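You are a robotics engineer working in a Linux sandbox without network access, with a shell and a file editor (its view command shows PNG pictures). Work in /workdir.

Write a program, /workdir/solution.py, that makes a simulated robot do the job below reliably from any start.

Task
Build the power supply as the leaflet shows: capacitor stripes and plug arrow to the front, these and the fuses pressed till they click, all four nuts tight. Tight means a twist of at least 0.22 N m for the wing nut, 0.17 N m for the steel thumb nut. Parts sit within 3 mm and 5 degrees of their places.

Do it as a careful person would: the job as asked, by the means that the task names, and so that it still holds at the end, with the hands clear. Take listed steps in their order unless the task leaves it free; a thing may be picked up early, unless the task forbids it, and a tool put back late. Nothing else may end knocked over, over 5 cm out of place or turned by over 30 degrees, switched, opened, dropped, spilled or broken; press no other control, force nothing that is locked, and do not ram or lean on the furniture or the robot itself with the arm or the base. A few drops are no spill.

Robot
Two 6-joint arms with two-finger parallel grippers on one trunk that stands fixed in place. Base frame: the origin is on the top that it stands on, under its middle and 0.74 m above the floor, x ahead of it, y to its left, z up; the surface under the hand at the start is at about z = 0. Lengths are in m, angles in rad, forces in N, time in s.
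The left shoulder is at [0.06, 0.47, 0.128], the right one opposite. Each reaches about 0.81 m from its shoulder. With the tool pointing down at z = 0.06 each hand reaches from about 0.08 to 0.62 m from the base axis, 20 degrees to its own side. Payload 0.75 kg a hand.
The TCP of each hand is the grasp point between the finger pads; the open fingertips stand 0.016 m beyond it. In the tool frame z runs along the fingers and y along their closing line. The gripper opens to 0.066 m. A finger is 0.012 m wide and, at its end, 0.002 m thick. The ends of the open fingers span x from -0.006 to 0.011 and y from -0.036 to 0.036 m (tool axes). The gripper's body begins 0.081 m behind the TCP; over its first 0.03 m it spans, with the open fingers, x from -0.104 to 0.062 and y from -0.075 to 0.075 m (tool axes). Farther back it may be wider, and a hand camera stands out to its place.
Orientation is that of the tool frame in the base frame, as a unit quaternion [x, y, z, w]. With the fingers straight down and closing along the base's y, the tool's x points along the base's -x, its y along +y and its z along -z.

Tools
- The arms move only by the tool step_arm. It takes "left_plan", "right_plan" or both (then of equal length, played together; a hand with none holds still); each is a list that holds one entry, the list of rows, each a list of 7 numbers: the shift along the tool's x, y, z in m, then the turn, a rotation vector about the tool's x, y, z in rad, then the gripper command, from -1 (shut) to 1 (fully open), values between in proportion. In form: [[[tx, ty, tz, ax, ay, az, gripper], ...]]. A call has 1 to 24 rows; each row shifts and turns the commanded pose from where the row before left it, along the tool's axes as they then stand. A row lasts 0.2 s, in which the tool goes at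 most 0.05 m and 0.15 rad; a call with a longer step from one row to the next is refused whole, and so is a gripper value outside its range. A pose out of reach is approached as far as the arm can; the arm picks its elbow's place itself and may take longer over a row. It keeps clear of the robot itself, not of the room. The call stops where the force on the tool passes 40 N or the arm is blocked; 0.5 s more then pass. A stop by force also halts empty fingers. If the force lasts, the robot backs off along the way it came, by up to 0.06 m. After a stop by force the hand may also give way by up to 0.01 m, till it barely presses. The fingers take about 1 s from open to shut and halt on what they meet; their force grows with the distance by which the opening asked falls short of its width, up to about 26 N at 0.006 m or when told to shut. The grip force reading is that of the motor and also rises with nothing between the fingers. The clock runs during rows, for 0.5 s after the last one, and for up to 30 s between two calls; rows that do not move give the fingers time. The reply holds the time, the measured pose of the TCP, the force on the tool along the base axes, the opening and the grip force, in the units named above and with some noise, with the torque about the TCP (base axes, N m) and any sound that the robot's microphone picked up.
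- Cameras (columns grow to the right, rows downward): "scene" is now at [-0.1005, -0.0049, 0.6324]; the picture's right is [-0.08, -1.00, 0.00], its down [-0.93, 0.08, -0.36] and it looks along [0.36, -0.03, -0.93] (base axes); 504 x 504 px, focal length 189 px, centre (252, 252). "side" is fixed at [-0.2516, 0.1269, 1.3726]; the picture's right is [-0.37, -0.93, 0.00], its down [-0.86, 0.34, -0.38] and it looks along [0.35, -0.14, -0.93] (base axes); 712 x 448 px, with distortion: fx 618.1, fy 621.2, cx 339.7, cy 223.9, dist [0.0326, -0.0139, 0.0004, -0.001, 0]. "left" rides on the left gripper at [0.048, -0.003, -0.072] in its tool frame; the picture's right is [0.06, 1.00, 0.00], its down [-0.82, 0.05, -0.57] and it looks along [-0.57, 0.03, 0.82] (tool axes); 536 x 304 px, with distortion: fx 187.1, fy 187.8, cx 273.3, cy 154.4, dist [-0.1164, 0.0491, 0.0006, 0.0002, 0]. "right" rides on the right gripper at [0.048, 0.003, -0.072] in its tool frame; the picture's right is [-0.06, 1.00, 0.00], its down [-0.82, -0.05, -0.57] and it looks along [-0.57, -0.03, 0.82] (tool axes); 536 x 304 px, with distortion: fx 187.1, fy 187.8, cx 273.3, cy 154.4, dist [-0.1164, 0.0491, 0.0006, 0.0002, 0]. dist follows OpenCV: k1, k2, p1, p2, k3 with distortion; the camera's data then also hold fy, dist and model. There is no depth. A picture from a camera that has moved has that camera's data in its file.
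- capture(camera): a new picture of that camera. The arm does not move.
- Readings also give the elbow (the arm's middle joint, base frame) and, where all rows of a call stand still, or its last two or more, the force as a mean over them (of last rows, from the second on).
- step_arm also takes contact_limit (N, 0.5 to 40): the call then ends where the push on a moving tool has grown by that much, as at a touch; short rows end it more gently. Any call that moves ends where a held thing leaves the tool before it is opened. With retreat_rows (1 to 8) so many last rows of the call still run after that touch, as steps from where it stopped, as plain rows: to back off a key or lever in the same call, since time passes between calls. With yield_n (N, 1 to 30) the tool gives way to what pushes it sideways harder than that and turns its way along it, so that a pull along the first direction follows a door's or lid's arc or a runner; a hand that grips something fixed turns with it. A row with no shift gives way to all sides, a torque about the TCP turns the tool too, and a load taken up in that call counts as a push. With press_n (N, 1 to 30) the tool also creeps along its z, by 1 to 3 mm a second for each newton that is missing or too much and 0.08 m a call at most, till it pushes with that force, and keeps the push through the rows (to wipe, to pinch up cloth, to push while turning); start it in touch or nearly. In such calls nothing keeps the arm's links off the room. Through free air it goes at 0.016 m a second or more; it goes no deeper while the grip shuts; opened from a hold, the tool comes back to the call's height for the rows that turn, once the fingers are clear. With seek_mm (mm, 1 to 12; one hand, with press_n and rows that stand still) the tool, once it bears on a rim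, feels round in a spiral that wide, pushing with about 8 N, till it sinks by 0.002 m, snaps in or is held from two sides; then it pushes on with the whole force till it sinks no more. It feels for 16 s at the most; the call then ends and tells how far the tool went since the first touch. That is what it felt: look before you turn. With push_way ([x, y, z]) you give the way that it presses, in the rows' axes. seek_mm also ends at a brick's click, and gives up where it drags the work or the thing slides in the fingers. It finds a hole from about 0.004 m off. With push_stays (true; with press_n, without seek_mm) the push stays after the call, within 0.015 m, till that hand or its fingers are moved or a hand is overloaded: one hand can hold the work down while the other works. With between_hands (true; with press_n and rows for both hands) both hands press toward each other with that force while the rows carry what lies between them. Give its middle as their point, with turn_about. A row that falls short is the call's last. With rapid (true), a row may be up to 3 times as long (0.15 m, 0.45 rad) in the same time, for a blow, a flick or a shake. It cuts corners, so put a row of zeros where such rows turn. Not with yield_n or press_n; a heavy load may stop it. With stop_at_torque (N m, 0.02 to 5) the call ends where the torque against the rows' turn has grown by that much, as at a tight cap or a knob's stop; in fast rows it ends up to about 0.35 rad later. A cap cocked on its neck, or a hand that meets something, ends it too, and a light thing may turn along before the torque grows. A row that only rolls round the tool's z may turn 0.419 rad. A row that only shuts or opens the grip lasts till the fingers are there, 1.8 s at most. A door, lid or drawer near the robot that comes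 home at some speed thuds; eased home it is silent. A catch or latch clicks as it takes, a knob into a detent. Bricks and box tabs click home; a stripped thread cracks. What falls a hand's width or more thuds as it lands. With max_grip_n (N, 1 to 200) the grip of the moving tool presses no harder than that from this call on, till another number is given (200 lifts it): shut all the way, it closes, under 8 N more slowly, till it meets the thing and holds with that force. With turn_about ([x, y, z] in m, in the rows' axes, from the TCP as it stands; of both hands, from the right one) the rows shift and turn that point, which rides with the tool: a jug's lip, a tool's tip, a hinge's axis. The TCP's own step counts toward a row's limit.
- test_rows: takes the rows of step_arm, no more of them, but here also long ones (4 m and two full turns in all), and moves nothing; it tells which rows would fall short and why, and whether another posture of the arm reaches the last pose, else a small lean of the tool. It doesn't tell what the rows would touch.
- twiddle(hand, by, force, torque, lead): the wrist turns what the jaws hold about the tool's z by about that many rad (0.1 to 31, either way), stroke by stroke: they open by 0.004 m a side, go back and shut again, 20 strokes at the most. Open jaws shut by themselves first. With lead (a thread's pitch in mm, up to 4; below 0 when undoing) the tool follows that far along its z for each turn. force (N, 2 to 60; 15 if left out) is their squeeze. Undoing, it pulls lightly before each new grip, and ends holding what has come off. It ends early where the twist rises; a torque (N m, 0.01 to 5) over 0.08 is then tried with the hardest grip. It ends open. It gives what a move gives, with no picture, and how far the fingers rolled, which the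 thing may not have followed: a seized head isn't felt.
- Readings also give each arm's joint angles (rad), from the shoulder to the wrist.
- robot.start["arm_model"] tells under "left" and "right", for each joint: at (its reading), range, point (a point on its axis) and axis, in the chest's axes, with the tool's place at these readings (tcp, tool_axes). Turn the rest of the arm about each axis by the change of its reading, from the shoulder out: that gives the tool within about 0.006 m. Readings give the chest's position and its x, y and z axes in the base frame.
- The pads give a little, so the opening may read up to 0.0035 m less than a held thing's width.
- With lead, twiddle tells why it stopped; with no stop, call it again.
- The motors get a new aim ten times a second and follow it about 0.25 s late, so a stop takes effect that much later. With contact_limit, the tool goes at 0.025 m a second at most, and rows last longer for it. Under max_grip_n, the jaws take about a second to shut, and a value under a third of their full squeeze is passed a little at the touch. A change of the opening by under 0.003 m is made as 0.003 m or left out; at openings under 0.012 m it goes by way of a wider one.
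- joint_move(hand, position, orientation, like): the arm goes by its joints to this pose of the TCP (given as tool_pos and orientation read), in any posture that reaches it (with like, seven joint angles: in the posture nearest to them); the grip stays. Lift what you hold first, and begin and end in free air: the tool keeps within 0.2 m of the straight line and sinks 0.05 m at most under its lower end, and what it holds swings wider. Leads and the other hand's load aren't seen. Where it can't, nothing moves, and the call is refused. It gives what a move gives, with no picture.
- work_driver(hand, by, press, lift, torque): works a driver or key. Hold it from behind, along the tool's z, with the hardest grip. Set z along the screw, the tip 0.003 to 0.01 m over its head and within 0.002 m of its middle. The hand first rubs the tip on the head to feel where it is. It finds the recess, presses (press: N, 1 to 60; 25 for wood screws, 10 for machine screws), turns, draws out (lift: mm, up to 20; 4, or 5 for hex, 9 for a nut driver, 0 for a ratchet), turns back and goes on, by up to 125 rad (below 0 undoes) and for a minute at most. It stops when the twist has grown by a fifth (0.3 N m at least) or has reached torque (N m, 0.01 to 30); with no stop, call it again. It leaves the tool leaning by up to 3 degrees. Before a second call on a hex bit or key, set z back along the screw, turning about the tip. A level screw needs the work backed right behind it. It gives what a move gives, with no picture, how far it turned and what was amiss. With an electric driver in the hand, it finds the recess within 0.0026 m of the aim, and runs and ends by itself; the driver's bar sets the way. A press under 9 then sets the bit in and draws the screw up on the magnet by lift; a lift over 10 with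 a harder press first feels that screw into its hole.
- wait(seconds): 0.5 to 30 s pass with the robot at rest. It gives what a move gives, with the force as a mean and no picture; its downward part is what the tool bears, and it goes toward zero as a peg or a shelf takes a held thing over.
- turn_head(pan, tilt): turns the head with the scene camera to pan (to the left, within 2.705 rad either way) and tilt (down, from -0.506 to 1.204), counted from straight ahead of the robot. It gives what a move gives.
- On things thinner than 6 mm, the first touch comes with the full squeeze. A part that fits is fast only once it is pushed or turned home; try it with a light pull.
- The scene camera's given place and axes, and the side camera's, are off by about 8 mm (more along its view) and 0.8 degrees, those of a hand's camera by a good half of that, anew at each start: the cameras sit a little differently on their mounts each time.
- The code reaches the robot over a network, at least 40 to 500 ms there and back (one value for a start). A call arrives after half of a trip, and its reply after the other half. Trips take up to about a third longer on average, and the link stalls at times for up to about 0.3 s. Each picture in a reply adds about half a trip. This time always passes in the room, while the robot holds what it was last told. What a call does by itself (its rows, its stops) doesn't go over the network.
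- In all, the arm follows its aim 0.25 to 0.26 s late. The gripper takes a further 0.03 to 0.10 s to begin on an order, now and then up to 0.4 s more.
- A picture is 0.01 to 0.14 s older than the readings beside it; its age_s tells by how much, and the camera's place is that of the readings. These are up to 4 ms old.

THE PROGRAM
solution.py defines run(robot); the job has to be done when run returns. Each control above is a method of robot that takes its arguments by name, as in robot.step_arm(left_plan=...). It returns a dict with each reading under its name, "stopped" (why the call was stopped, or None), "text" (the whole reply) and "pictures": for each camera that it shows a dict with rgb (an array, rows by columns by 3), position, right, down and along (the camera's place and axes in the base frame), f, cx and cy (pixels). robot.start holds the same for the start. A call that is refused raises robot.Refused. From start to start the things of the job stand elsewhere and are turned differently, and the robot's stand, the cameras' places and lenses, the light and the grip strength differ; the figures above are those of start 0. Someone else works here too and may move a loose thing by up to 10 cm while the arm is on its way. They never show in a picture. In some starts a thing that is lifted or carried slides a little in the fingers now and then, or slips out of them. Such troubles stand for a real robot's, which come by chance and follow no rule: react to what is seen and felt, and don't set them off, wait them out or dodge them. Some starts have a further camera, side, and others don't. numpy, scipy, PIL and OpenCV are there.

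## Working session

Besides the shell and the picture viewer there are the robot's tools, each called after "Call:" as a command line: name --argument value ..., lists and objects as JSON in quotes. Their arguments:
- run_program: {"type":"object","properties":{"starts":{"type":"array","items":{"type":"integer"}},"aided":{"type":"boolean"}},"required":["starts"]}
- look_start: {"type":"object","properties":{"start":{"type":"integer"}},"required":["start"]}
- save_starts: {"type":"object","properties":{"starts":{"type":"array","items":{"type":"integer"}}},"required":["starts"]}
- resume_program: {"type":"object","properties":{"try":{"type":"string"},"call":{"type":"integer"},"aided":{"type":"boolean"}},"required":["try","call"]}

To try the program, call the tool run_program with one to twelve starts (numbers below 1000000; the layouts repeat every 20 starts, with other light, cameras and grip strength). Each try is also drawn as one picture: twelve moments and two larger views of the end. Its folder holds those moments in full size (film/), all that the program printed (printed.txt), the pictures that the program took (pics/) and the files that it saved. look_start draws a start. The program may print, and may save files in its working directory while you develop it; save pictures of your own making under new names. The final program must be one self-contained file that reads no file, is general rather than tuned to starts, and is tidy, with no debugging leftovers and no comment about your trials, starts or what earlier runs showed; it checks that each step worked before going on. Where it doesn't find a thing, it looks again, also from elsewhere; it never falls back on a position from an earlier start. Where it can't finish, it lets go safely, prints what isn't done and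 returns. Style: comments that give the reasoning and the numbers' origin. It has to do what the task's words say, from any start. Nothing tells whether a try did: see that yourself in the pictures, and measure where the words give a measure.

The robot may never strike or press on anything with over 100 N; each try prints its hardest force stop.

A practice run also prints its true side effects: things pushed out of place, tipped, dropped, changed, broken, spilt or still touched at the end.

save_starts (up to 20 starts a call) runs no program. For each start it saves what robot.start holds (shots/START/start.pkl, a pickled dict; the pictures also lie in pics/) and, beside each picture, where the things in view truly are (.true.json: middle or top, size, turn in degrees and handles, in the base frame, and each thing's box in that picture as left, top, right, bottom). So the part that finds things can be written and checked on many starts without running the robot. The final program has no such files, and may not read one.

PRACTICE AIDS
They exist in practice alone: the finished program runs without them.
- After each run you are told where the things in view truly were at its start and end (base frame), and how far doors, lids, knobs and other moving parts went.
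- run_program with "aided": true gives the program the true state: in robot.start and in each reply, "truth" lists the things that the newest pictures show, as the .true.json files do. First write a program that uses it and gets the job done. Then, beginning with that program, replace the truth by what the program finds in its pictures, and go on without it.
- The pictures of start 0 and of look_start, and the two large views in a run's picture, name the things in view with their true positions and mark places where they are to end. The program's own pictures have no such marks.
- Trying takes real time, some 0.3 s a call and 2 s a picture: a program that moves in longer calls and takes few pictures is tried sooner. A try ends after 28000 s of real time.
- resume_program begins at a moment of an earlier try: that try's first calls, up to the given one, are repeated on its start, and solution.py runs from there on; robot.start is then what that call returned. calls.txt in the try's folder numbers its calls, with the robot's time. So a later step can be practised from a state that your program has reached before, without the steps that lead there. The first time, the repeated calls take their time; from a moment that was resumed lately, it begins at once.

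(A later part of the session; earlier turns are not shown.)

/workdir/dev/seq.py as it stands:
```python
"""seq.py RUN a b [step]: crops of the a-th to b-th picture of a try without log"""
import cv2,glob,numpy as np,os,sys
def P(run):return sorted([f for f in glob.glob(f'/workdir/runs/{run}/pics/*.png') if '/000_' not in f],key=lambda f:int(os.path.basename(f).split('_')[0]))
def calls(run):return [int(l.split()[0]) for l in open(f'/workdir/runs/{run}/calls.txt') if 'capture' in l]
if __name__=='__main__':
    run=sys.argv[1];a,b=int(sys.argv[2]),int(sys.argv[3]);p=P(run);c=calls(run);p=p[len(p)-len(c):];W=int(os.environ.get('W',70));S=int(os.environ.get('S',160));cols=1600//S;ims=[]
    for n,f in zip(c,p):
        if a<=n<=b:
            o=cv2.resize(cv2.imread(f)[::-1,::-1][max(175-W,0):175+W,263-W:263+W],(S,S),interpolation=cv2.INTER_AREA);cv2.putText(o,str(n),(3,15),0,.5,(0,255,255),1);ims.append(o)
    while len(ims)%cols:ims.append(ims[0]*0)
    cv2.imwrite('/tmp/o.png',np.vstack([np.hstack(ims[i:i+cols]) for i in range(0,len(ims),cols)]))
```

Call:
run_program --starts '[111,112,113,114,115,116,117,118,119,120,121,122]'

```text
start 111: the program ran to its end; ended at 1171 s after 686 calls; force stops 0; side effects: none; picture: runs/031_start111/film.png
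truly, at the start (base frame, m): red rubber pad middle [0.327, 0.235, 0.016], turned -90.0 degrees; ring transformer middle [0.203, 0.24, 0.019], turned -90.0 degrees; clamp disc middle [0.32, 0.323, 0.016], turned -90.0 degrees; red rubber pad middle [0.327, 0.153, 0.016], turned -90.0 degrees; ring transformer middle [0.203, 0.153, 0.019], turned -90.0 degrees; clamp disc middle [0.21, 0.323, 0.016], turned -90.0 degrees; white spacer middle [0.28, -0.175, 0.012], turned -90.0 degrees; white spacer middle [0.235, -0.175, 0.012], turned -90.0 degrees; white spacer middle [0.28, -0.223, 0.012], turned -90.0 degrees; white spacer middle [0.235, -0.223, 0.012], turned -90.0 degrees; regulator board middle [0.307, -0.33, 0.031], turned -90.0 degrees; wing nut middle [0.268, 0.277, 0.014], turned -78.0 degrees; wing nut middle [0.268, 0.195, 0.014], turned -103.0 degrees; steel thumb nut middle [0.185, -0.173, 0.012], turned -90.0 degrees; steel thumb nut middle [0.185, -0.227, 0.012], turned -90.0 degrees; blue capacitor middle [0.337, -0.173, 0.025], turned -55.0 degrees
truly, at the end (base frame, m): red rubber pad middle [0.229, 0.057, 0.015], turned -89.0 degrees; ring transformer middle [0.301, 0.056, 0.031], turned -90.0 degrees; clamp disc middle [0.229, 0.057, 0.046], turned -90.0 degrees; red rubber pad middle [0.302, 0.055, 0.015], turned -90.0 degrees; ring transformer middle [0.229, 0.056, 0.031], turned -90.0 degrees; clamp disc middle [0.302, 0.056, 0.046], turned -90.0 degrees; white spacer middle [0.318, -0.108, 0.021], turned -90.0 degrees; white spacer middle [0.212, -0.002, 0.021], turned -100.0 degrees; white spacer middle [0.212, -0.107, 0.021], turned -90.0 degrees; white spacer middle [0.318, -0.001, 0.021], turned -75.0 degrees; regulator board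 middle [0.265, -0.054, 0.044], turned -90.0 degrees; wing nut middle [0.302, 0.056, 0.056], turned 64.0 degrees; wing nut middle [0.228, 0.056, 0.056], turned -117.0 degrees; steel thumb nut middle [0.212, -0.002, 0.037], turned 132.0 degrees; steel thumb nut middle [0.318, -0.108, 0.037], turned 110.0 degrees; blue capacitor middle [0.295, -0.032, 0.05], turned -90.0 degrees
The power supply is built.

start 112: the program ran to its end; ended at 1070 s after 729 calls; force stops 0; side effects: none; picture: runs/031_start112/film.png
truly, at the start (base frame, m): red rubber pad middle [0.327, 0.235, 0.016], turned -90.0 degrees; ring transformer middle [0.203, 0.24, 0.019], turned -90.0 degrees; clamp disc middle [0.32, 0.323, 0.016], turned -90.0 degrees; red rubber pad middle [0.327, 0.153, 0.016], turned -90.0 degrees; ring transformer middle [0.203, 0.153, 0.019], turned -90.0 degrees; clamp disc middle [0.21, 0.323, 0.016], turned -90.0 degrees; white spacer middle [0.28, -0.175, 0.012], turned -90.0 degrees; white spacer middle [0.235, -0.175, 0.012], turned -90.0 degrees; white spacer middle [0.28, -0.223, 0.012], turned -90.0 degrees; white spacer middle [0.235, -0.223, 0.012], turned -90.0 degrees; regulator board middle [0.307, -0.33, 0.031], turned -90.0 degrees; wing nut middle [0.268, 0.277, 0.014], turned -78.0 degrees; wing nut middle [0.268, 0.195, 0.014], turned -103.0 degrees; steel thumb nut middle [0.185, -0.173, 0.012], turned -90.0 degrees; steel thumb nut middle [0.185, -0.227, 0.012], turned -90.0 degrees; blue capacitor middle [0.337, -0.173, 0.025], turned -55.0 degrees
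truly, at the end (base frame, m): red rubber pad middle [0.229, 0.056, 0.015], turned -90.0 degrees; ring transformer middle [0.302, 0.057, 0.031], turned -90.0 degrees; clamp disc middle [0.229, 0.056, 0.046], turned -91.0 degrees; red rubber pad middle [0.303, 0.056, 0.015], turned -89.0 degrees; ring transformer middle [0.228, 0.057, 0.031], turned -90.0 degrees; clamp disc middle [0.302, 0.056, 0.046], turned -83.0 degrees; white spacer middle [0.212, -0.002, 0.021], turned -104.0 degrees; white spacer middle [0.213, -0.107, 0.021], turned -90.0 degrees; white spacer middle [0.319, -0.001, 0.021], turned -75.0 degrees; white spacer middle [0.319, -0.107, 0.021], turned -90.0 degrees; regulator board middle [0.266, -0.054, 0.044], turned -90.0 degrees; wing nut middle [0.302, 0.057, 0.056], turned 83.0 degrees; wing nut middle [0.228, 0.056, 0.056], turned -115.0 degrees; steel thumb nut middle [0.319, -0.107, 0.037], turned 98.0 degrees; steel thumb nut middle [0.212, -0.002, 0.037], turned 112.0 degrees; blue capacitor middle [0.296, -0.076, 0.05], turned -91.0 degrees
The power supply is built.

start 113: the program ran to its end; ended at 1123 s after 675 calls; force stops 0; side effects: none; picture: runs/031_start113/film.png
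truly, at the start (base frame, m): red rubber pad middle [0.327, 0.235, 0.016], turned -90.0 degrees; ring transformer middle [0.203, 0.24, 0.019], turned -90.0 degrees; clamp disc middle [0.32, 0.323, 0.016], turned -90.0 degrees; red rubber pad middle [0.327, 0.153, 0.016], turned -90.0 degrees; ring transformer middle [0.203, 0.153, 0.019], turned -90.0 degrees; clamp disc middle [0.21, 0.323, 0.016], turned -90.0 degrees; white spacer middle [0.28, -0.175, 0.012], turned -90.0 degrees; white spacer middle [0.235, -0.175, 0.012], turned -90.0 degrees; white spacer middle [0.28, -0.223, 0.012], turned -90.0 degrees; white spacer middle [0.235, -0.223, 0.012], turned -90.0 degrees; regulator board middle [0.307, -0.33, 0.031], turned -90.0 degrees; wing nut middle [0.268, 0.277, 0.014], turned -78.0 degrees; wing nut middle [0.268, 0.195, 0.014], turned -103.0 degrees; steel thumb nut middle [0.185, -0.173, 0.012], turned -90.0 degrees; steel thumb nut middle [0.185, -0.227, 0.012], turned -90.0 degrees; blue capacitor middle [0.337, -0.173, 0.025], turned -55.0 degrees
truly, at the end (base frame, m): red rubber pad middle [0.229, 0.057, 0.015], turned -91.0 degrees; ring transformer middle [0.228, 0.056, 0.031], turned -90.0 degrees; clamp disc middle [0.228, 0.056, 0.046], turned -89.0 degrees; red rubber pad middle [0.302, 0.057, 0.015], turned -91.0 degrees; ring transformer middle [0.302, 0.056, 0.031], turned -91.0 degrees; clamp disc middle [0.301, 0.056, 0.046], turned -90.0 degrees; white spacer middle [0.318, -0.108, 0.021], turned -90.0 degrees; white spacer middle [0.318, -0.002, 0.021], turned -73.0 degrees; white spacer middle [0.213, -0.001, 0.021], turned -90.0 degrees; white spacer middle [0.212, -0.108, 0.021], turned -90.0 degrees; regulator board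 middle [0.266, -0.054, 0.044], turned -90.0 degrees; wing nut middle [0.302, 0.056, 0.056], turned 81.0 degrees; wing nut middle [0.228, 0.056, 0.056], turned -120.0 degrees; steel thumb nut middle [0.318, -0.108, 0.037], turned 99.0 degrees; steel thumb nut middle [0.212, -0.002, 0.037], turned 119.0 degrees; blue capacitor middle [0.296, -0.076, 0.05], turned -90.0 degrees
The power supply is built.

start 114: the program ran to its end; ended at 1279 s after 745 calls; force stops 0; side effects: none; picture: runs/031_start114/film.png
truly, at the start (base frame, m): red rubber pad middle [0.327, 0.235, 0.016], turned -90.0 degrees; ring transformer middle [0.203, 0.24, 0.019], turned -90.0 degrees; clamp disc middle [0.32, 0.323, 0.016], turned -90.0 degrees; red rubber pad middle [0.327, 0.153, 0.016], turned -90.0 degrees; ring transformer middle [0.203, 0.153, 0.019], turned -90.0 degrees; clamp disc middle [0.21, 0.323, 0.016], turned -90.0 degrees; white spacer middle [0.28, -0.175, 0.012], turned -90.0 degrees; white spacer middle [0.235, -0.175, 0.012], turned -90.0 degrees; white spacer middle [0.28, -0.223, 0.012], turned -90.0 degrees; white spacer middle [0.235, -0.223, 0.012], turned -90.0 degrees; regulator board middle [0.307, -0.33, 0.031], turned -90.0 degrees; wing nut middle [0.268, 0.277, 0.014], turned -78.0 degrees; wing nut middle [0.268, 0.195, 0.014], turned -103.0 degrees; steel thumb nut middle [0.185, -0.173, 0.012], turned -90.0 degrees; steel thumb nut middle [0.185, -0.227, 0.012], turned -90.0 degrees; blue capacitor middle [0.337, -0.173, 0.025], turned -55.0 degrees
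truly, at the end (base frame, m): red rubber pad middle [0.228, 0.056, 0.015], turned -90.0 degrees; ring transformer middle [0.302, 0.058, 0.031], turned -91.0 degrees; clamp disc middle [0.229, 0.056, 0.046], turned -102.0 degrees; red rubber pad middle [0.302, 0.057, 0.015], turned -90.0 degrees; ring transformer middle [0.228, 0.057, 0.031], turned -90.0 degrees; clamp disc middle [0.302, 0.058, 0.046], turned -91.0 degrees; white spacer middle [0.213, -0.002, 0.021], turned -105.0 degrees; white spacer middle [0.213, -0.106, 0.021], turned -88.0 degrees; white spacer middle [0.319, -0.107, 0.021], turned -90.0 degrees; white spacer middle [0.318, -0.001, 0.021], turned -90.0 degrees; regulator board middle [0.267, -0.053, 0.044], turned -90.0 degrees; wing nut middle [0.228, 0.057, 0.056], turned 64.0 degrees; wing nut middle [0.302, 0.057, 0.056], turned -115.0 degrees; steel thumb nut middle [0.319, -0.106, 0.037], turned 101.0 degrees; steel thumb nut middle [0.213, -0.001, 0.037], turned 111.0 degrees; blue capacitor middle [0.297, -0.075, 0.05], turned -90.0 degrees
Trying again: the wing nut is no longer where it was
The power supply is built.

start 115: the program ran to its end; ended at 1084 s after 725 calls; force stops 0; side effects: none; picture: runs/031_start115/film.png
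truly, at the start (base frame, m): red rubber pad middle [0.327, 0.235, 0.016], turned -90.0 degrees; ring transformer middle [0.203, 0.24, 0.019], turned -90.0 degrees; clamp disc middle [0.32, 0.323, 0.016], turned -90.0 degrees; red rubber pad middle [0.327, 0.153, 0.016], turned -90.0 degrees; ring transformer middle [0.203, 0.153, 0.019], turned -90.0 degrees; clamp disc middle [0.21, 0.323, 0.016], turned -90.0 degrees; white spacer middle [0.28, -0.175, 0.012], turned -90.0 degrees; white spacer middle [0.235, -0.175, 0.012], turned -90.0 degrees; white spacer middle [0.28, -0.223, 0.012], turned -90.0 degrees; white spacer middle [0.235, -0.223, 0.012], turned -90.0 degrees; regulator board middle [0.307, -0.33, 0.031], turned -90.0 degrees; wing nut middle [0.268, 0.277, 0.014], turned -78.0 degrees; wing nut middle [0.268, 0.195, 0.014], turned -103.0 degrees; steel thumb nut middle [0.185, -0.173, 0.012], turned -90.0 degrees; steel thumb nut middle [0.185, -0.227, 0.012], turned -90.0 degrees; blue capacitor middle [0.337, -0.173, 0.025], turned -55.0 degrees
truly, at the end (base frame, m): red rubber pad middle [0.303, 0.057, 0.015], turned -80.0 degrees; ring transformer middle [0.23, 0.057, 0.031], turned -60.0 degrees; clamp disc middle [0.23, 0.057, 0.046], turned -89.0 degrees; red rubber pad middle [0.229, 0.057, 0.015], turned -89.0 degrees; ring transformer middle [0.302, 0.057, 0.031], turned -91.0 degrees; clamp disc middle [0.302, 0.056, 0.046], turned -89.0 degrees; white spacer middle [0.213, -0.001, 0.021], turned -103.0 degrees; white spacer middle [0.318, -0.002, 0.021], turned -116.0 degrees; white spacer middle [0.319, -0.106, 0.021], turned -89.0 degrees; white spacer middle [0.212, -0.107, 0.021], turned -96.0 degrees; regulator board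 middle [0.266, -0.053, 0.044], turned -90.0 degrees; wing nut middle [0.303, 0.057, 0.056], turned 60.0 degrees; wing nut middle [0.229, 0.057, 0.056], turned -119.0 degrees; steel thumb nut middle [0.319, -0.107, 0.037], turned 99.0 degrees; steel thumb nut middle [0.213, -0.001, 0.037], turned 128.0 degrees; blue capacitor middle [0.296, -0.031, 0.05], turned -90.0 degrees
The power supply is built.

start 116: the program ran to its end; ended at 1105 s after 713 calls; force stops 0; side effects: none; picture: runs/031_start116/film.png
truly, at the start (base frame, m): red rubber pad middle [0.327, 0.235, 0.016], turned -90.0 degrees; ring transformer middle [0.203, 0.24, 0.019], turned -90.0 degrees; clamp disc middle [0.32, 0.323, 0.016], turned -90.0 degrees; red rubber pad middle [0.327, 0.153, 0.016], turned -90.0 degrees; ring transformer middle [0.203, 0.153, 0.019], turned -90.0 degrees; clamp disc middle [0.21, 0.323, 0.016], turned -90.0 degrees; white spacer middle [0.28, -0.175, 0.012], turned -90.0 degrees; white spacer middle [0.235, -0.175, 0.012], turned -90.0 degrees; white spacer middle [0.28, -0.223, 0.012], turned -90.0 degrees; white spacer middle [0.235, -0.223, 0.012], turned -90.0 degrees; regulator board middle [0.307, -0.33, 0.031], turned -90.0 degrees; wing nut middle [0.268, 0.277, 0.014], turned -78.0 degrees; wing nut middle [0.268, 0.195, 0.014], turned -103.0 degrees; steel thumb nut middle [0.185, -0.173, 0.012], turned -90.0 degrees; steel thumb nut middle [0.185, -0.227, 0.012], turned -90.0 degrees; blue capacitor middle [0.337, -0.173, 0.025], turned -55.0 degrees
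truly, at the end (base frame, m): red rubber pad middle [0.229, 0.057, 0.015], turned -91.0 degrees; ring transformer middle [0.302, 0.057, 0.031], turned -90.0 degrees; clamp disc middle [0.229, 0.057, 0.046], turned -90.0 degrees; red rubber pad middle [0.302, 0.056, 0.015], turned -90.0 degrees; ring transformer middle [0.228, 0.056, 0.031], turned -90.0 degrees; clamp disc middle [0.301, 0.057, 0.046], turned -90.0 degrees; white spacer middle [0.212, -0.002, 0.021], turned -105.0 degrees; white spacer middle [0.318, -0.108, 0.021], turned -90.0 degrees; white spacer middle [0.318, -0.002, 0.021], turned -74.0 degrees; white spacer middle [0.212, -0.108, 0.021], turned -89.0 degrees; regulator board middle [0.265, -0.055, 0.044], turned -90.0 degrees; wing nut middle [0.302, 0.057, 0.056], turned 68.0 degrees; wing nut middle [0.228, 0.057, 0.056], turned -124.0 degrees; steel thumb nut middle [0.319, -0.107, 0.037], turned 96.0 degrees; steel thumb nut middle [0.212, -0.002, 0.037], turned 116.0 degrees; blue capacitor middle [0.295, -0.077, 0.05], turned -89.0 degrees
The power supply is built.

start 117: the program ran to its end; ended at 1032 s after 726 calls; force stops 0; side effects: none; picture: runs/031_start117/film.png
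truly, at the start (base frame, m): red rubber pad middle [0.327, 0.235, 0.016], turned -90.0 degrees; ring transformer middle [0.203, 0.24, 0.019], turned -90.0 degrees; clamp disc middle [0.32, 0.323, 0.016], turned -90.0 degrees; red rubber pad middle [0.327, 0.153, 0.016], turned -90.0 degrees; ring transformer middle [0.203, 0.153, 0.019], turned -90.0 degrees; clamp disc middle [0.21, 0.323, 0.016], turned -90.0 degrees; white spacer middle [0.28, -0.175, 0.012], turned -90.0 degrees; white spacer middle [0.235, -0.175, 0.012], turned -90.0 degrees; white spacer middle [0.28, -0.223, 0.012], turned -90.0 degrees; white spacer middle [0.235, -0.223, 0.012], turned -90.0 degrees; regulator board middle [0.307, -0.33, 0.031], turned -90.0 degrees; wing nut middle [0.268, 0.277, 0.014], turned -78.0 degrees; wing nut middle [0.268, 0.195, 0.014], turned -103.0 degrees; steel thumb nut middle [0.185, -0.173, 0.012], turned -90.0 degrees; steel thumb nut middle [0.185, -0.227, 0.012], turned -90.0 degrees; blue capacitor middle [0.337, -0.173, 0.025], turned -55.0 degrees
truly, at the end (base frame, m): red rubber pad middle [0.229, 0.056, 0.015], turned -90.0 degrees; ring transformer middle [0.303, 0.056, 0.031], turned -89.0 degrees; clamp disc middle [0.228, 0.056, 0.046], turned -91.0 degrees; red rubber pad middle [0.303, 0.055, 0.015], turned -90.0 degrees; ring transformer middle [0.23, 0.056, 0.031], turned -91.0 degrees; clamp disc middle [0.302, 0.057, 0.046], turned -89.0 degrees; white spacer middle [0.318, -0.107, 0.021], turned -90.0 degrees; white spacer middle [0.212, -0.002, 0.021], turned -99.0 degrees; white spacer middle [0.319, -0.002, 0.021], turned -75.0 degrees; white spacer middle [0.212, -0.107, 0.021], turned -90.0 degrees; regulator board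 middle [0.265, -0.055, 0.044], turned -90.0 degrees; wing nut middle [0.303, 0.056, 0.056], turned 68.0 degrees; wing nut middle [0.229, 0.056, 0.056], turned -121.0 degrees; steel thumb nut middle [0.318, -0.108, 0.037], turned 97.0 degrees; steel thumb nut middle [0.212, -0.002, 0.037], turned 110.0 degrees; blue capacitor middle [0.295, -0.077, 0.05], turned -90.0 degrees
Trying again: the plug is no longer where it was
The power supply is built.

start 118: the program ran to its end; ended at 1193 s after 703 calls; force stops 0; side effects: none; picture: runs/031_start118/film.png
truly, at the start (base frame, m): red rubber pad middle [0.327, 0.235, 0.016], turned -90.0 degrees; ring transformer middle [0.203, 0.24, 0.019], turned -90.0 degrees; clamp disc middle [0.32, 0.323, 0.016], turned -90.0 degrees; red rubber pad middle [0.327, 0.153, 0.016], turned -90.0 degrees; ring transformer middle [0.203, 0.153, 0.019], turned -90.0 degrees; clamp disc middle [0.21, 0.323, 0.016], turned -90.0 degrees; white spacer middle [0.28, -0.175, 0.012], turned -90.0 degrees; white spacer middle [0.235, -0.175, 0.012], turned -90.0 degrees; white spacer middle [0.28, -0.223, 0.012], turned -90.0 degrees; white spacer middle [0.235, -0.223, 0.012], turned -90.0 degrees; regulator board middle [0.307, -0.33, 0.031], turned -90.0 degrees; wing nut middle [0.268, 0.277, 0.014], turned -78.0 degrees; wing nut middle [0.268, 0.195, 0.014], turned -103.0 degrees; steel thumb nut middle [0.185, -0.173, 0.012], turned -90.0 degrees; steel thumb nut middle [0.185, -0.227, 0.012], turned -90.0 degrees; blue capacitor middle [0.337, -0.173, 0.025], turned -55.0 degrees
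truly, at the end (base frame, m): red rubber pad middle [0.229, 0.055, 0.015], turned -91.0 degrees; ring transformer middle [0.228, 0.056, 0.031], turned -90.0 degrees; clamp disc middle [0.229, 0.056, 0.046], turned -90.0 degrees; red rubber pad middle [0.302, 0.055, 0.015], turned -90.0 degrees; ring transformer middle [0.302, 0.055, 0.031], turned -91.0 degrees; clamp disc middle [0.302, 0.056, 0.046], turned -90.0 degrees; white spacer middle [0.212, -0.002, 0.021], turned -105.0 degrees; white spacer middle [0.318, -0.108, 0.021], turned -90.0 degrees; white spacer middle [0.318, -0.002, 0.021], turned -120.0 degrees; white spacer middle [0.212, -0.108, 0.021], turned -90.0 degrees; regulator board middle [0.265, -0.055, 0.044], turned -90.0 degrees; wing nut middle [0.302, 0.056, 0.056], turned 84.0 degrees; wing nut middle [0.228, 0.056, 0.056], turned -122.0 degrees; steel thumb nut middle [0.318, -0.108, 0.037], turned 98.0 degrees; steel thumb nut middle [0.212, -0.002, 0.037], turned 114.0 degrees; blue capacitor middle [0.295, -0.033, 0.05], turned -90.0 degrees
Trying again: the plug is no longer where it was
The power supply is built.

start 119: the program ran to its end; ended at 1248 s after 734 calls; force stops 0; side effects: none; picture: runs/031_start119/film.png
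truly, at the start (base frame, m): red rubber pad middle [0.327, 0.235, 0.016], turned -90.0 degrees; ring transformer middle [0.203, 0.24, 0.019], turned -90.0 degrees; clamp disc middle [0.32, 0.323, 0.016], turned -90.0 degrees; red rubber pad middle [0.327, 0.153, 0.016], turned -90.0 degrees; ring transformer middle [0.203, 0.153, 0.019], turned -90.0 degrees; clamp disc middle [0.21, 0.323, 0.016], turned -90.0 degrees; white spacer middle [0.28, -0.175, 0.012], turned -90.0 degrees; white spacer middle [0.235, -0.175, 0.012], turned -90.0 degrees; white spacer middle [0.28, -0.223, 0.012], turned -90.0 degrees; white spacer middle [0.235, -0.223, 0.012], turned -90.0 degrees; regulator board middle [0.307, -0.33, 0.031], turned -90.0 degrees; wing nut middle [0.268, 0.277, 0.014], turned -78.0 degrees; wing nut middle [0.268, 0.195, 0.014], turned -103.0 degrees; steel thumb nut middle [0.185, -0.173, 0.012], turned -90.0 degrees; steel thumb nut middle [0.185, -0.227, 0.012], turned -90.0 degrees; blue capacitor middle [0.337, -0.173, 0.025], turned -55.0 degrees
truly, at the end (base frame, m): red rubber pad middle [0.302, 0.056, 0.015], turned -90.0 degrees; ring transformer middle [0.301, 0.057, 0.031], turned -90.0 degrees; clamp disc middle [0.301, 0.057, 0.046], turned -90.0 degrees; red rubber pad middle [0.228, 0.058, 0.015], turned -93.0 degrees; ring transformer middle [0.229, 0.057, 0.031], turned -134.0 degrees; clamp disc middle [0.14, 0.076, 0.01], turned 124.0 degrees; white spacer middle [0.318, -0.002, 0.021], turned -75.0 degrees; white spacer middle [0.212, -0.001, 0.021], turned -105.0 degrees; white spacer middle [0.212, -0.108, 0.021], turned -87.0 degrees; white spacer middle [0.318, -0.108, 0.021], turned -89.0 degrees; regulator board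 middle [0.266, -0.054, 0.044], turned -90.0 degrees; wing nut middle [0.302, 0.057, 0.056], turned 69.0 degrees; wing nut middle [0.228, 0.057, 0.053], turned -106.0 degrees; steel thumb nut middle [0.318, -0.108, 0.037], turned 98.0 degrees; steel thumb nut middle [0.212, -0.001, 0.037], turned 115.0 degrees; blue capacitor middle [0.296, -0.076, 0.05], turned -90.0 degrees
Trying again: the transformer is no longer where it was
The power supply is built.

start 120: the program ran to its end; ended at 1022 s after 693 calls; force stops 0; side effects: none; picture: runs/031_start120/film.png
truly, at the start (base frame, m): red rubber pad middle [0.327, 0.235, 0.016], turned -90.0 degrees; ring transformer middle [0.203, 0.24, 0.019], turned -90.0 degrees; clamp disc middle [0.32, 0.323, 0.016], turned -90.0 degrees; red rubber pad middle [0.327, 0.153, 0.016], turned -90.0 degrees; ring transformer middle [0.203, 0.153, 0.019], turned -90.0 degrees; clamp disc middle [0.21, 0.323, 0.016], turned -90.0 degrees; white spacer middle [0.28, -0.175, 0.012], turned -90.0 degrees; white spacer middle [0.235, -0.175, 0.012], turned -90.0 degrees; white spacer middle [0.28, -0.223, 0.012], turned -90.0 degrees; white spacer middle [0.235, -0.223, 0.012], turned -90.0 degrees; regulator board middle [0.307, -0.33, 0.031], turned -90.0 degrees; wing nut middle [0.268, 0.277, 0.014], turned -78.0 degrees; wing nut middle [0.268, 0.195, 0.014], turned -103.0 degrees; steel thumb nut middle [0.185, -0.173, 0.012], turned -90.0 degrees; steel thumb nut middle [0.185, -0.227, 0.012], turned -90.0 degrees; blue capacitor middle [0.337, -0.173, 0.025], turned -55.0 degrees
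truly, at the end (base frame, m): red rubber pad middle [0.229, 0.057, 0.015], turned -90.0 degrees; ring transformer middle [0.229, 0.056, 0.031], turned -90.0 degrees; clamp disc middle [0.229, 0.057, 0.046], turned -90.0 degrees; red rubber pad middle [0.303, 0.057, 0.015], turned -90.0 degrees; ring transformer middle [0.303, 0.058, 0.031], turned -90.0 degrees; clamp disc middle [0.303, 0.057, 0.046], turned -90.0 degrees; white spacer middle [0.32, -0.106, 0.021], turned -90.0 degrees; white spacer middle [0.213, -0.001, 0.021], turned -102.0 degrees; white spacer middle [0.319, -0.001, 0.021], turned -75.0 degrees; white spacer middle [0.213, -0.107, 0.021], turned -90.0 degrees; regulator board middle [0.267, -0.054, 0.044], turned -89.0 degrees; wing nut middle [0.303, 0.057, 0.056], turned 67.0 degrees; wing nut middle [0.229, 0.057, 0.056], turned -113.0 degrees; steel thumb nut middle [0.32, -0.107, 0.037], turned 99.0 degrees; steel thumb nut middle [0.213, -0.001, 0.037], turned 117.0 degrees; blue capacitor middle [0.297, -0.076, 0.05], turned -89.0 degrees
The power supply is built.

start 121: the program ran to its end; ended at 1028 s after 679 calls; force stops 0; side effects: none; picture: runs/031_start121/film.png
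truly, at the start (base frame, m): red rubber pad middle [0.327, 0.235, 0.016], turned -90.0 degrees; ring transformer middle [0.203, 0.24, 0.019], turned -90.0 degrees; clamp disc middle [0.32, 0.323, 0.016], turned -90.0 degrees; red rubber pad middle [0.327, 0.153, 0.016], turned -90.0 degrees; ring transformer middle [0.203, 0.153, 0.019], turned -90.0 degrees; clamp disc middle [0.21, 0.323, 0.016], turned -90.0 degrees; white spacer middle [0.28, -0.175, 0.012], turned -90.0 degrees; white spacer middle [0.235, -0.175, 0.012], turned -90.0 degrees; white spacer middle [0.28, -0.223, 0.012], turned -90.0 degrees; white spacer middle [0.235, -0.223, 0.012], turned -90.0 degrees; regulator board middle [0.307, -0.33, 0.031], turned -90.0 degrees; wing nut middle [0.268, 0.277, 0.014], turned -78.0 degrees; wing nut middle [0.268, 0.195, 0.014], turned -103.0 degrees; steel thumb nut middle [0.185, -0.173, 0.012], turned -90.0 degrees; steel thumb nut middle [0.185, -0.227, 0.012], turned -90.0 degrees; blue capacitor middle [0.337, -0.173, 0.025], turned -55.0 degrees
truly, at the end (base frame, m): red rubber pad middle [0.229, 0.057, 0.015], turned -89.0 degrees; ring transformer middle [0.229, 0.057, 0.031], turned -90.0 degrees; clamp disc middle [0.229, 0.057, 0.046], turned -90.0 degrees; red rubber pad middle [0.302, 0.056, 0.015], turned -89.0 degrees; ring transformer middle [0.302, 0.057, 0.031], turned -90.0 degrees; clamp disc middle [0.302, 0.058, 0.046], turned -90.0 degrees; white spacer middle [0.213, -0.107, 0.021], turned -89.0 degrees; white spacer middle [0.213, -0.001, 0.021], turned -90.0 degrees; white spacer middle [0.319, -0.001, 0.021], turned -89.0 degrees; white spacer middle [0.319, -0.107, 0.021], turned -90.0 degrees; regulator board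 middle [0.267, -0.053, 0.044], turned -90.0 degrees; wing nut middle [0.303, 0.057, 0.056], turned 70.0 degrees; wing nut middle [0.229, 0.057, 0.056], turned -139.0 degrees; steel thumb nut middle [0.319, -0.107, 0.037], turned 104.0 degrees; steel thumb nut middle [0.213, -0.001, 0.037], turned 114.0 degrees; blue capacitor middle [0.297, -0.031, 0.05], turned -90.0 degrees
The power supply is built.

start 122: the program ran to its end; ended at 1130 s after 742 calls; force stops 0; side effects: none; picture: runs/031_start122/film.png
truly, at the start (base frame, m): red rubber pad middle [0.327, 0.235, 0.016], turned -90.0 degrees; ring transformer middle [0.203, 0.24, 0.019], turned -90.0 degrees; clamp disc middle [0.32, 0.323, 0.016], turned -90.0 degrees; red rubber pad middle [0.327, 0.153, 0.016], turned -90.0 degrees; ring transformer middle [0.203, 0.153, 0.019], turned -90.0 degrees; clamp disc middle [0.21, 0.323, 0.016], turned -90.0 degrees; white spacer middle [0.28, -0.175, 0.012], turned -90.0 degrees; white spacer middle [0.235, -0.175, 0.012], turned -90.0 degrees; white spacer middle [0.28, -0.223, 0.012], turned -90.0 degrees; white spacer middle [0.235, -0.223, 0.012], turned -90.0 degrees; regulator board middle [0.307, -0.33, 0.031], turned -90.0 degrees; wing nut middle [0.268, 0.277, 0.014], turned -78.0 degrees; wing nut middle [0.268, 0.195, 0.014], turned -103.0 degrees; steel thumb nut middle [0.185, -0.173, 0.012], turned -90.0 degrees; steel thumb nut middle [0.185, -0.227, 0.012], turned -90.0 degrees; blue capacitor middle [0.337, -0.173, 0.025], turned -55.0 degrees
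truly, at the end (base frame, m): red rubber pad middle [0.23, 0.058, 0.015], turned -90.0 degrees; ring transformer middle [0.302, 0.056, 0.031], turned -91.0 degrees; clamp disc middle [0.23, 0.057, 0.046], turned -91.0 degrees; red rubber pad middle [0.303, 0.057, 0.015], turned -90.0 degrees; ring transformer middle [0.23, 0.057, 0.031], turned -91.0 degrees; clamp disc middle [0.302, 0.056, 0.046], turned -76.0 degrees; white spacer middle [0.212, -0.001, 0.021], turned -106.0 degrees; white spacer middle [0.318, -0.107, 0.021], turned -90.0 degrees; white spacer middle [0.319, -0.002, 0.021], turned -70.0 degrees; white spacer middle [0.212, -0.107, 0.021], turned -90.0 degrees; regulator board middle [0.266, -0.055, 0.044], turned -90.0 degrees; wing nut middle [0.303, 0.057, 0.056], turned 55.0 degrees; wing nut middle [0.229, 0.057, 0.056], turned -111.0 degrees; steel thumb nut middle [0.318, -0.107, 0.037], turned 100.0 degrees; steel thumb nut middle [0.213, -0.001, 0.037], turned 70.0 degrees; blue capacitor middle [0.296, -0.077, 0.05], turned -91.0 degrees
The power supply is built.
```

View /workdir/runs/031_start119/film.png

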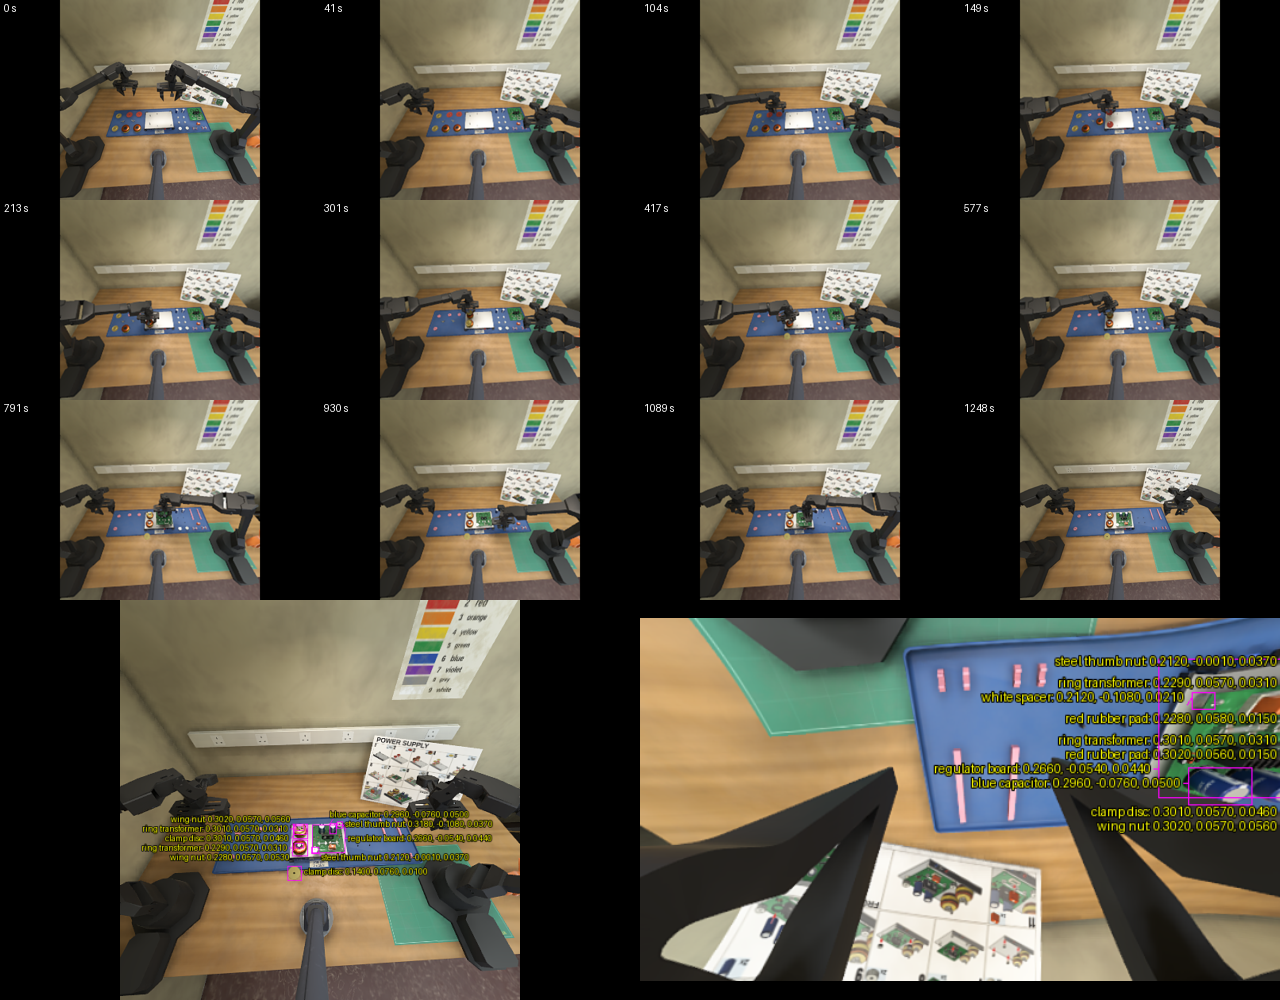

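```bash
cd /workdir && ls runs/031_start119/pics | wc -l; cut -c1-170 runs/031_start119/calls.txt | sed -n 130,200p; W=130 S=200 python3 dev/seq.py 031_start119 100 215
```

```text
402
130 223.1 s capture
131 225.8 s step_arm
132 226.1 s capture
133 228.2 s step_arm
134 228.4 s capture
135 231.0 s step_arm
136 231.2 s capture
137 233.2 s step_arm
138 236.0 s step_arm
139 236.3 s capture
140 238.7 s step_arm
141 239.0 s capture
142 240.7 s step_arm
143 242.1 s step_arm
144 243.6 s step_arm
145 245.0 s step_arm
146 246.4 s step_arm
147 247.8 s step_arm
148 249.2 s step_arm
149 250.7 s step_arm
150 252.2 s step_arm
151 254.8 s step_arm
152 255.1 s capture
153 256.5 s step_arm
154 260.4 s step_arm
155 260.7 s capture
156 263.0 s step_arm
157 263.2 s capture
158 264.9 s step_arm
159 265.2 s capture
160 267.7 s step_arm
161 268.0 s capture
162 269.9 s step_arm
163 273.5 s step_arm
164 273.9 s capture
165 276.0 s step_arm
166 276.2 s capture
167 277.9 s step_arm
168 279.2 s step_arm
169 281.4 s step_arm
170 281.6 s capture
171 283.0 s step_arm
172 287.1 s step_arm
173 287.3 s capture
174 289.7 s step_arm
175 290.0 s capture
176 292.0 s step_arm
177 292.3 s capture
178 294.8 s step_arm
179 295.1 s capture
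180 296.9 s step_arm
181 300.6 s step_arm
182 300.9 s capture
183 303.1 s step_arm
184 303.4 s capture
185 304.9 s step_arm
186 306.3 s step_arm
187 308.3 s step_arm
188 308.6 s capture
189 309.9 s step_arm
190 313.6 s step_arm
191 314.1 s capture
192 316.6 s step_arm
193 316.8 s capture
194 318.5 s step_arm
195 318.8 s capture
196 321.3 s step_arm
197 321.6 s capture
198 323.2 s step_arm
199 325.4 s step_arm
200 325.7 s capture
```

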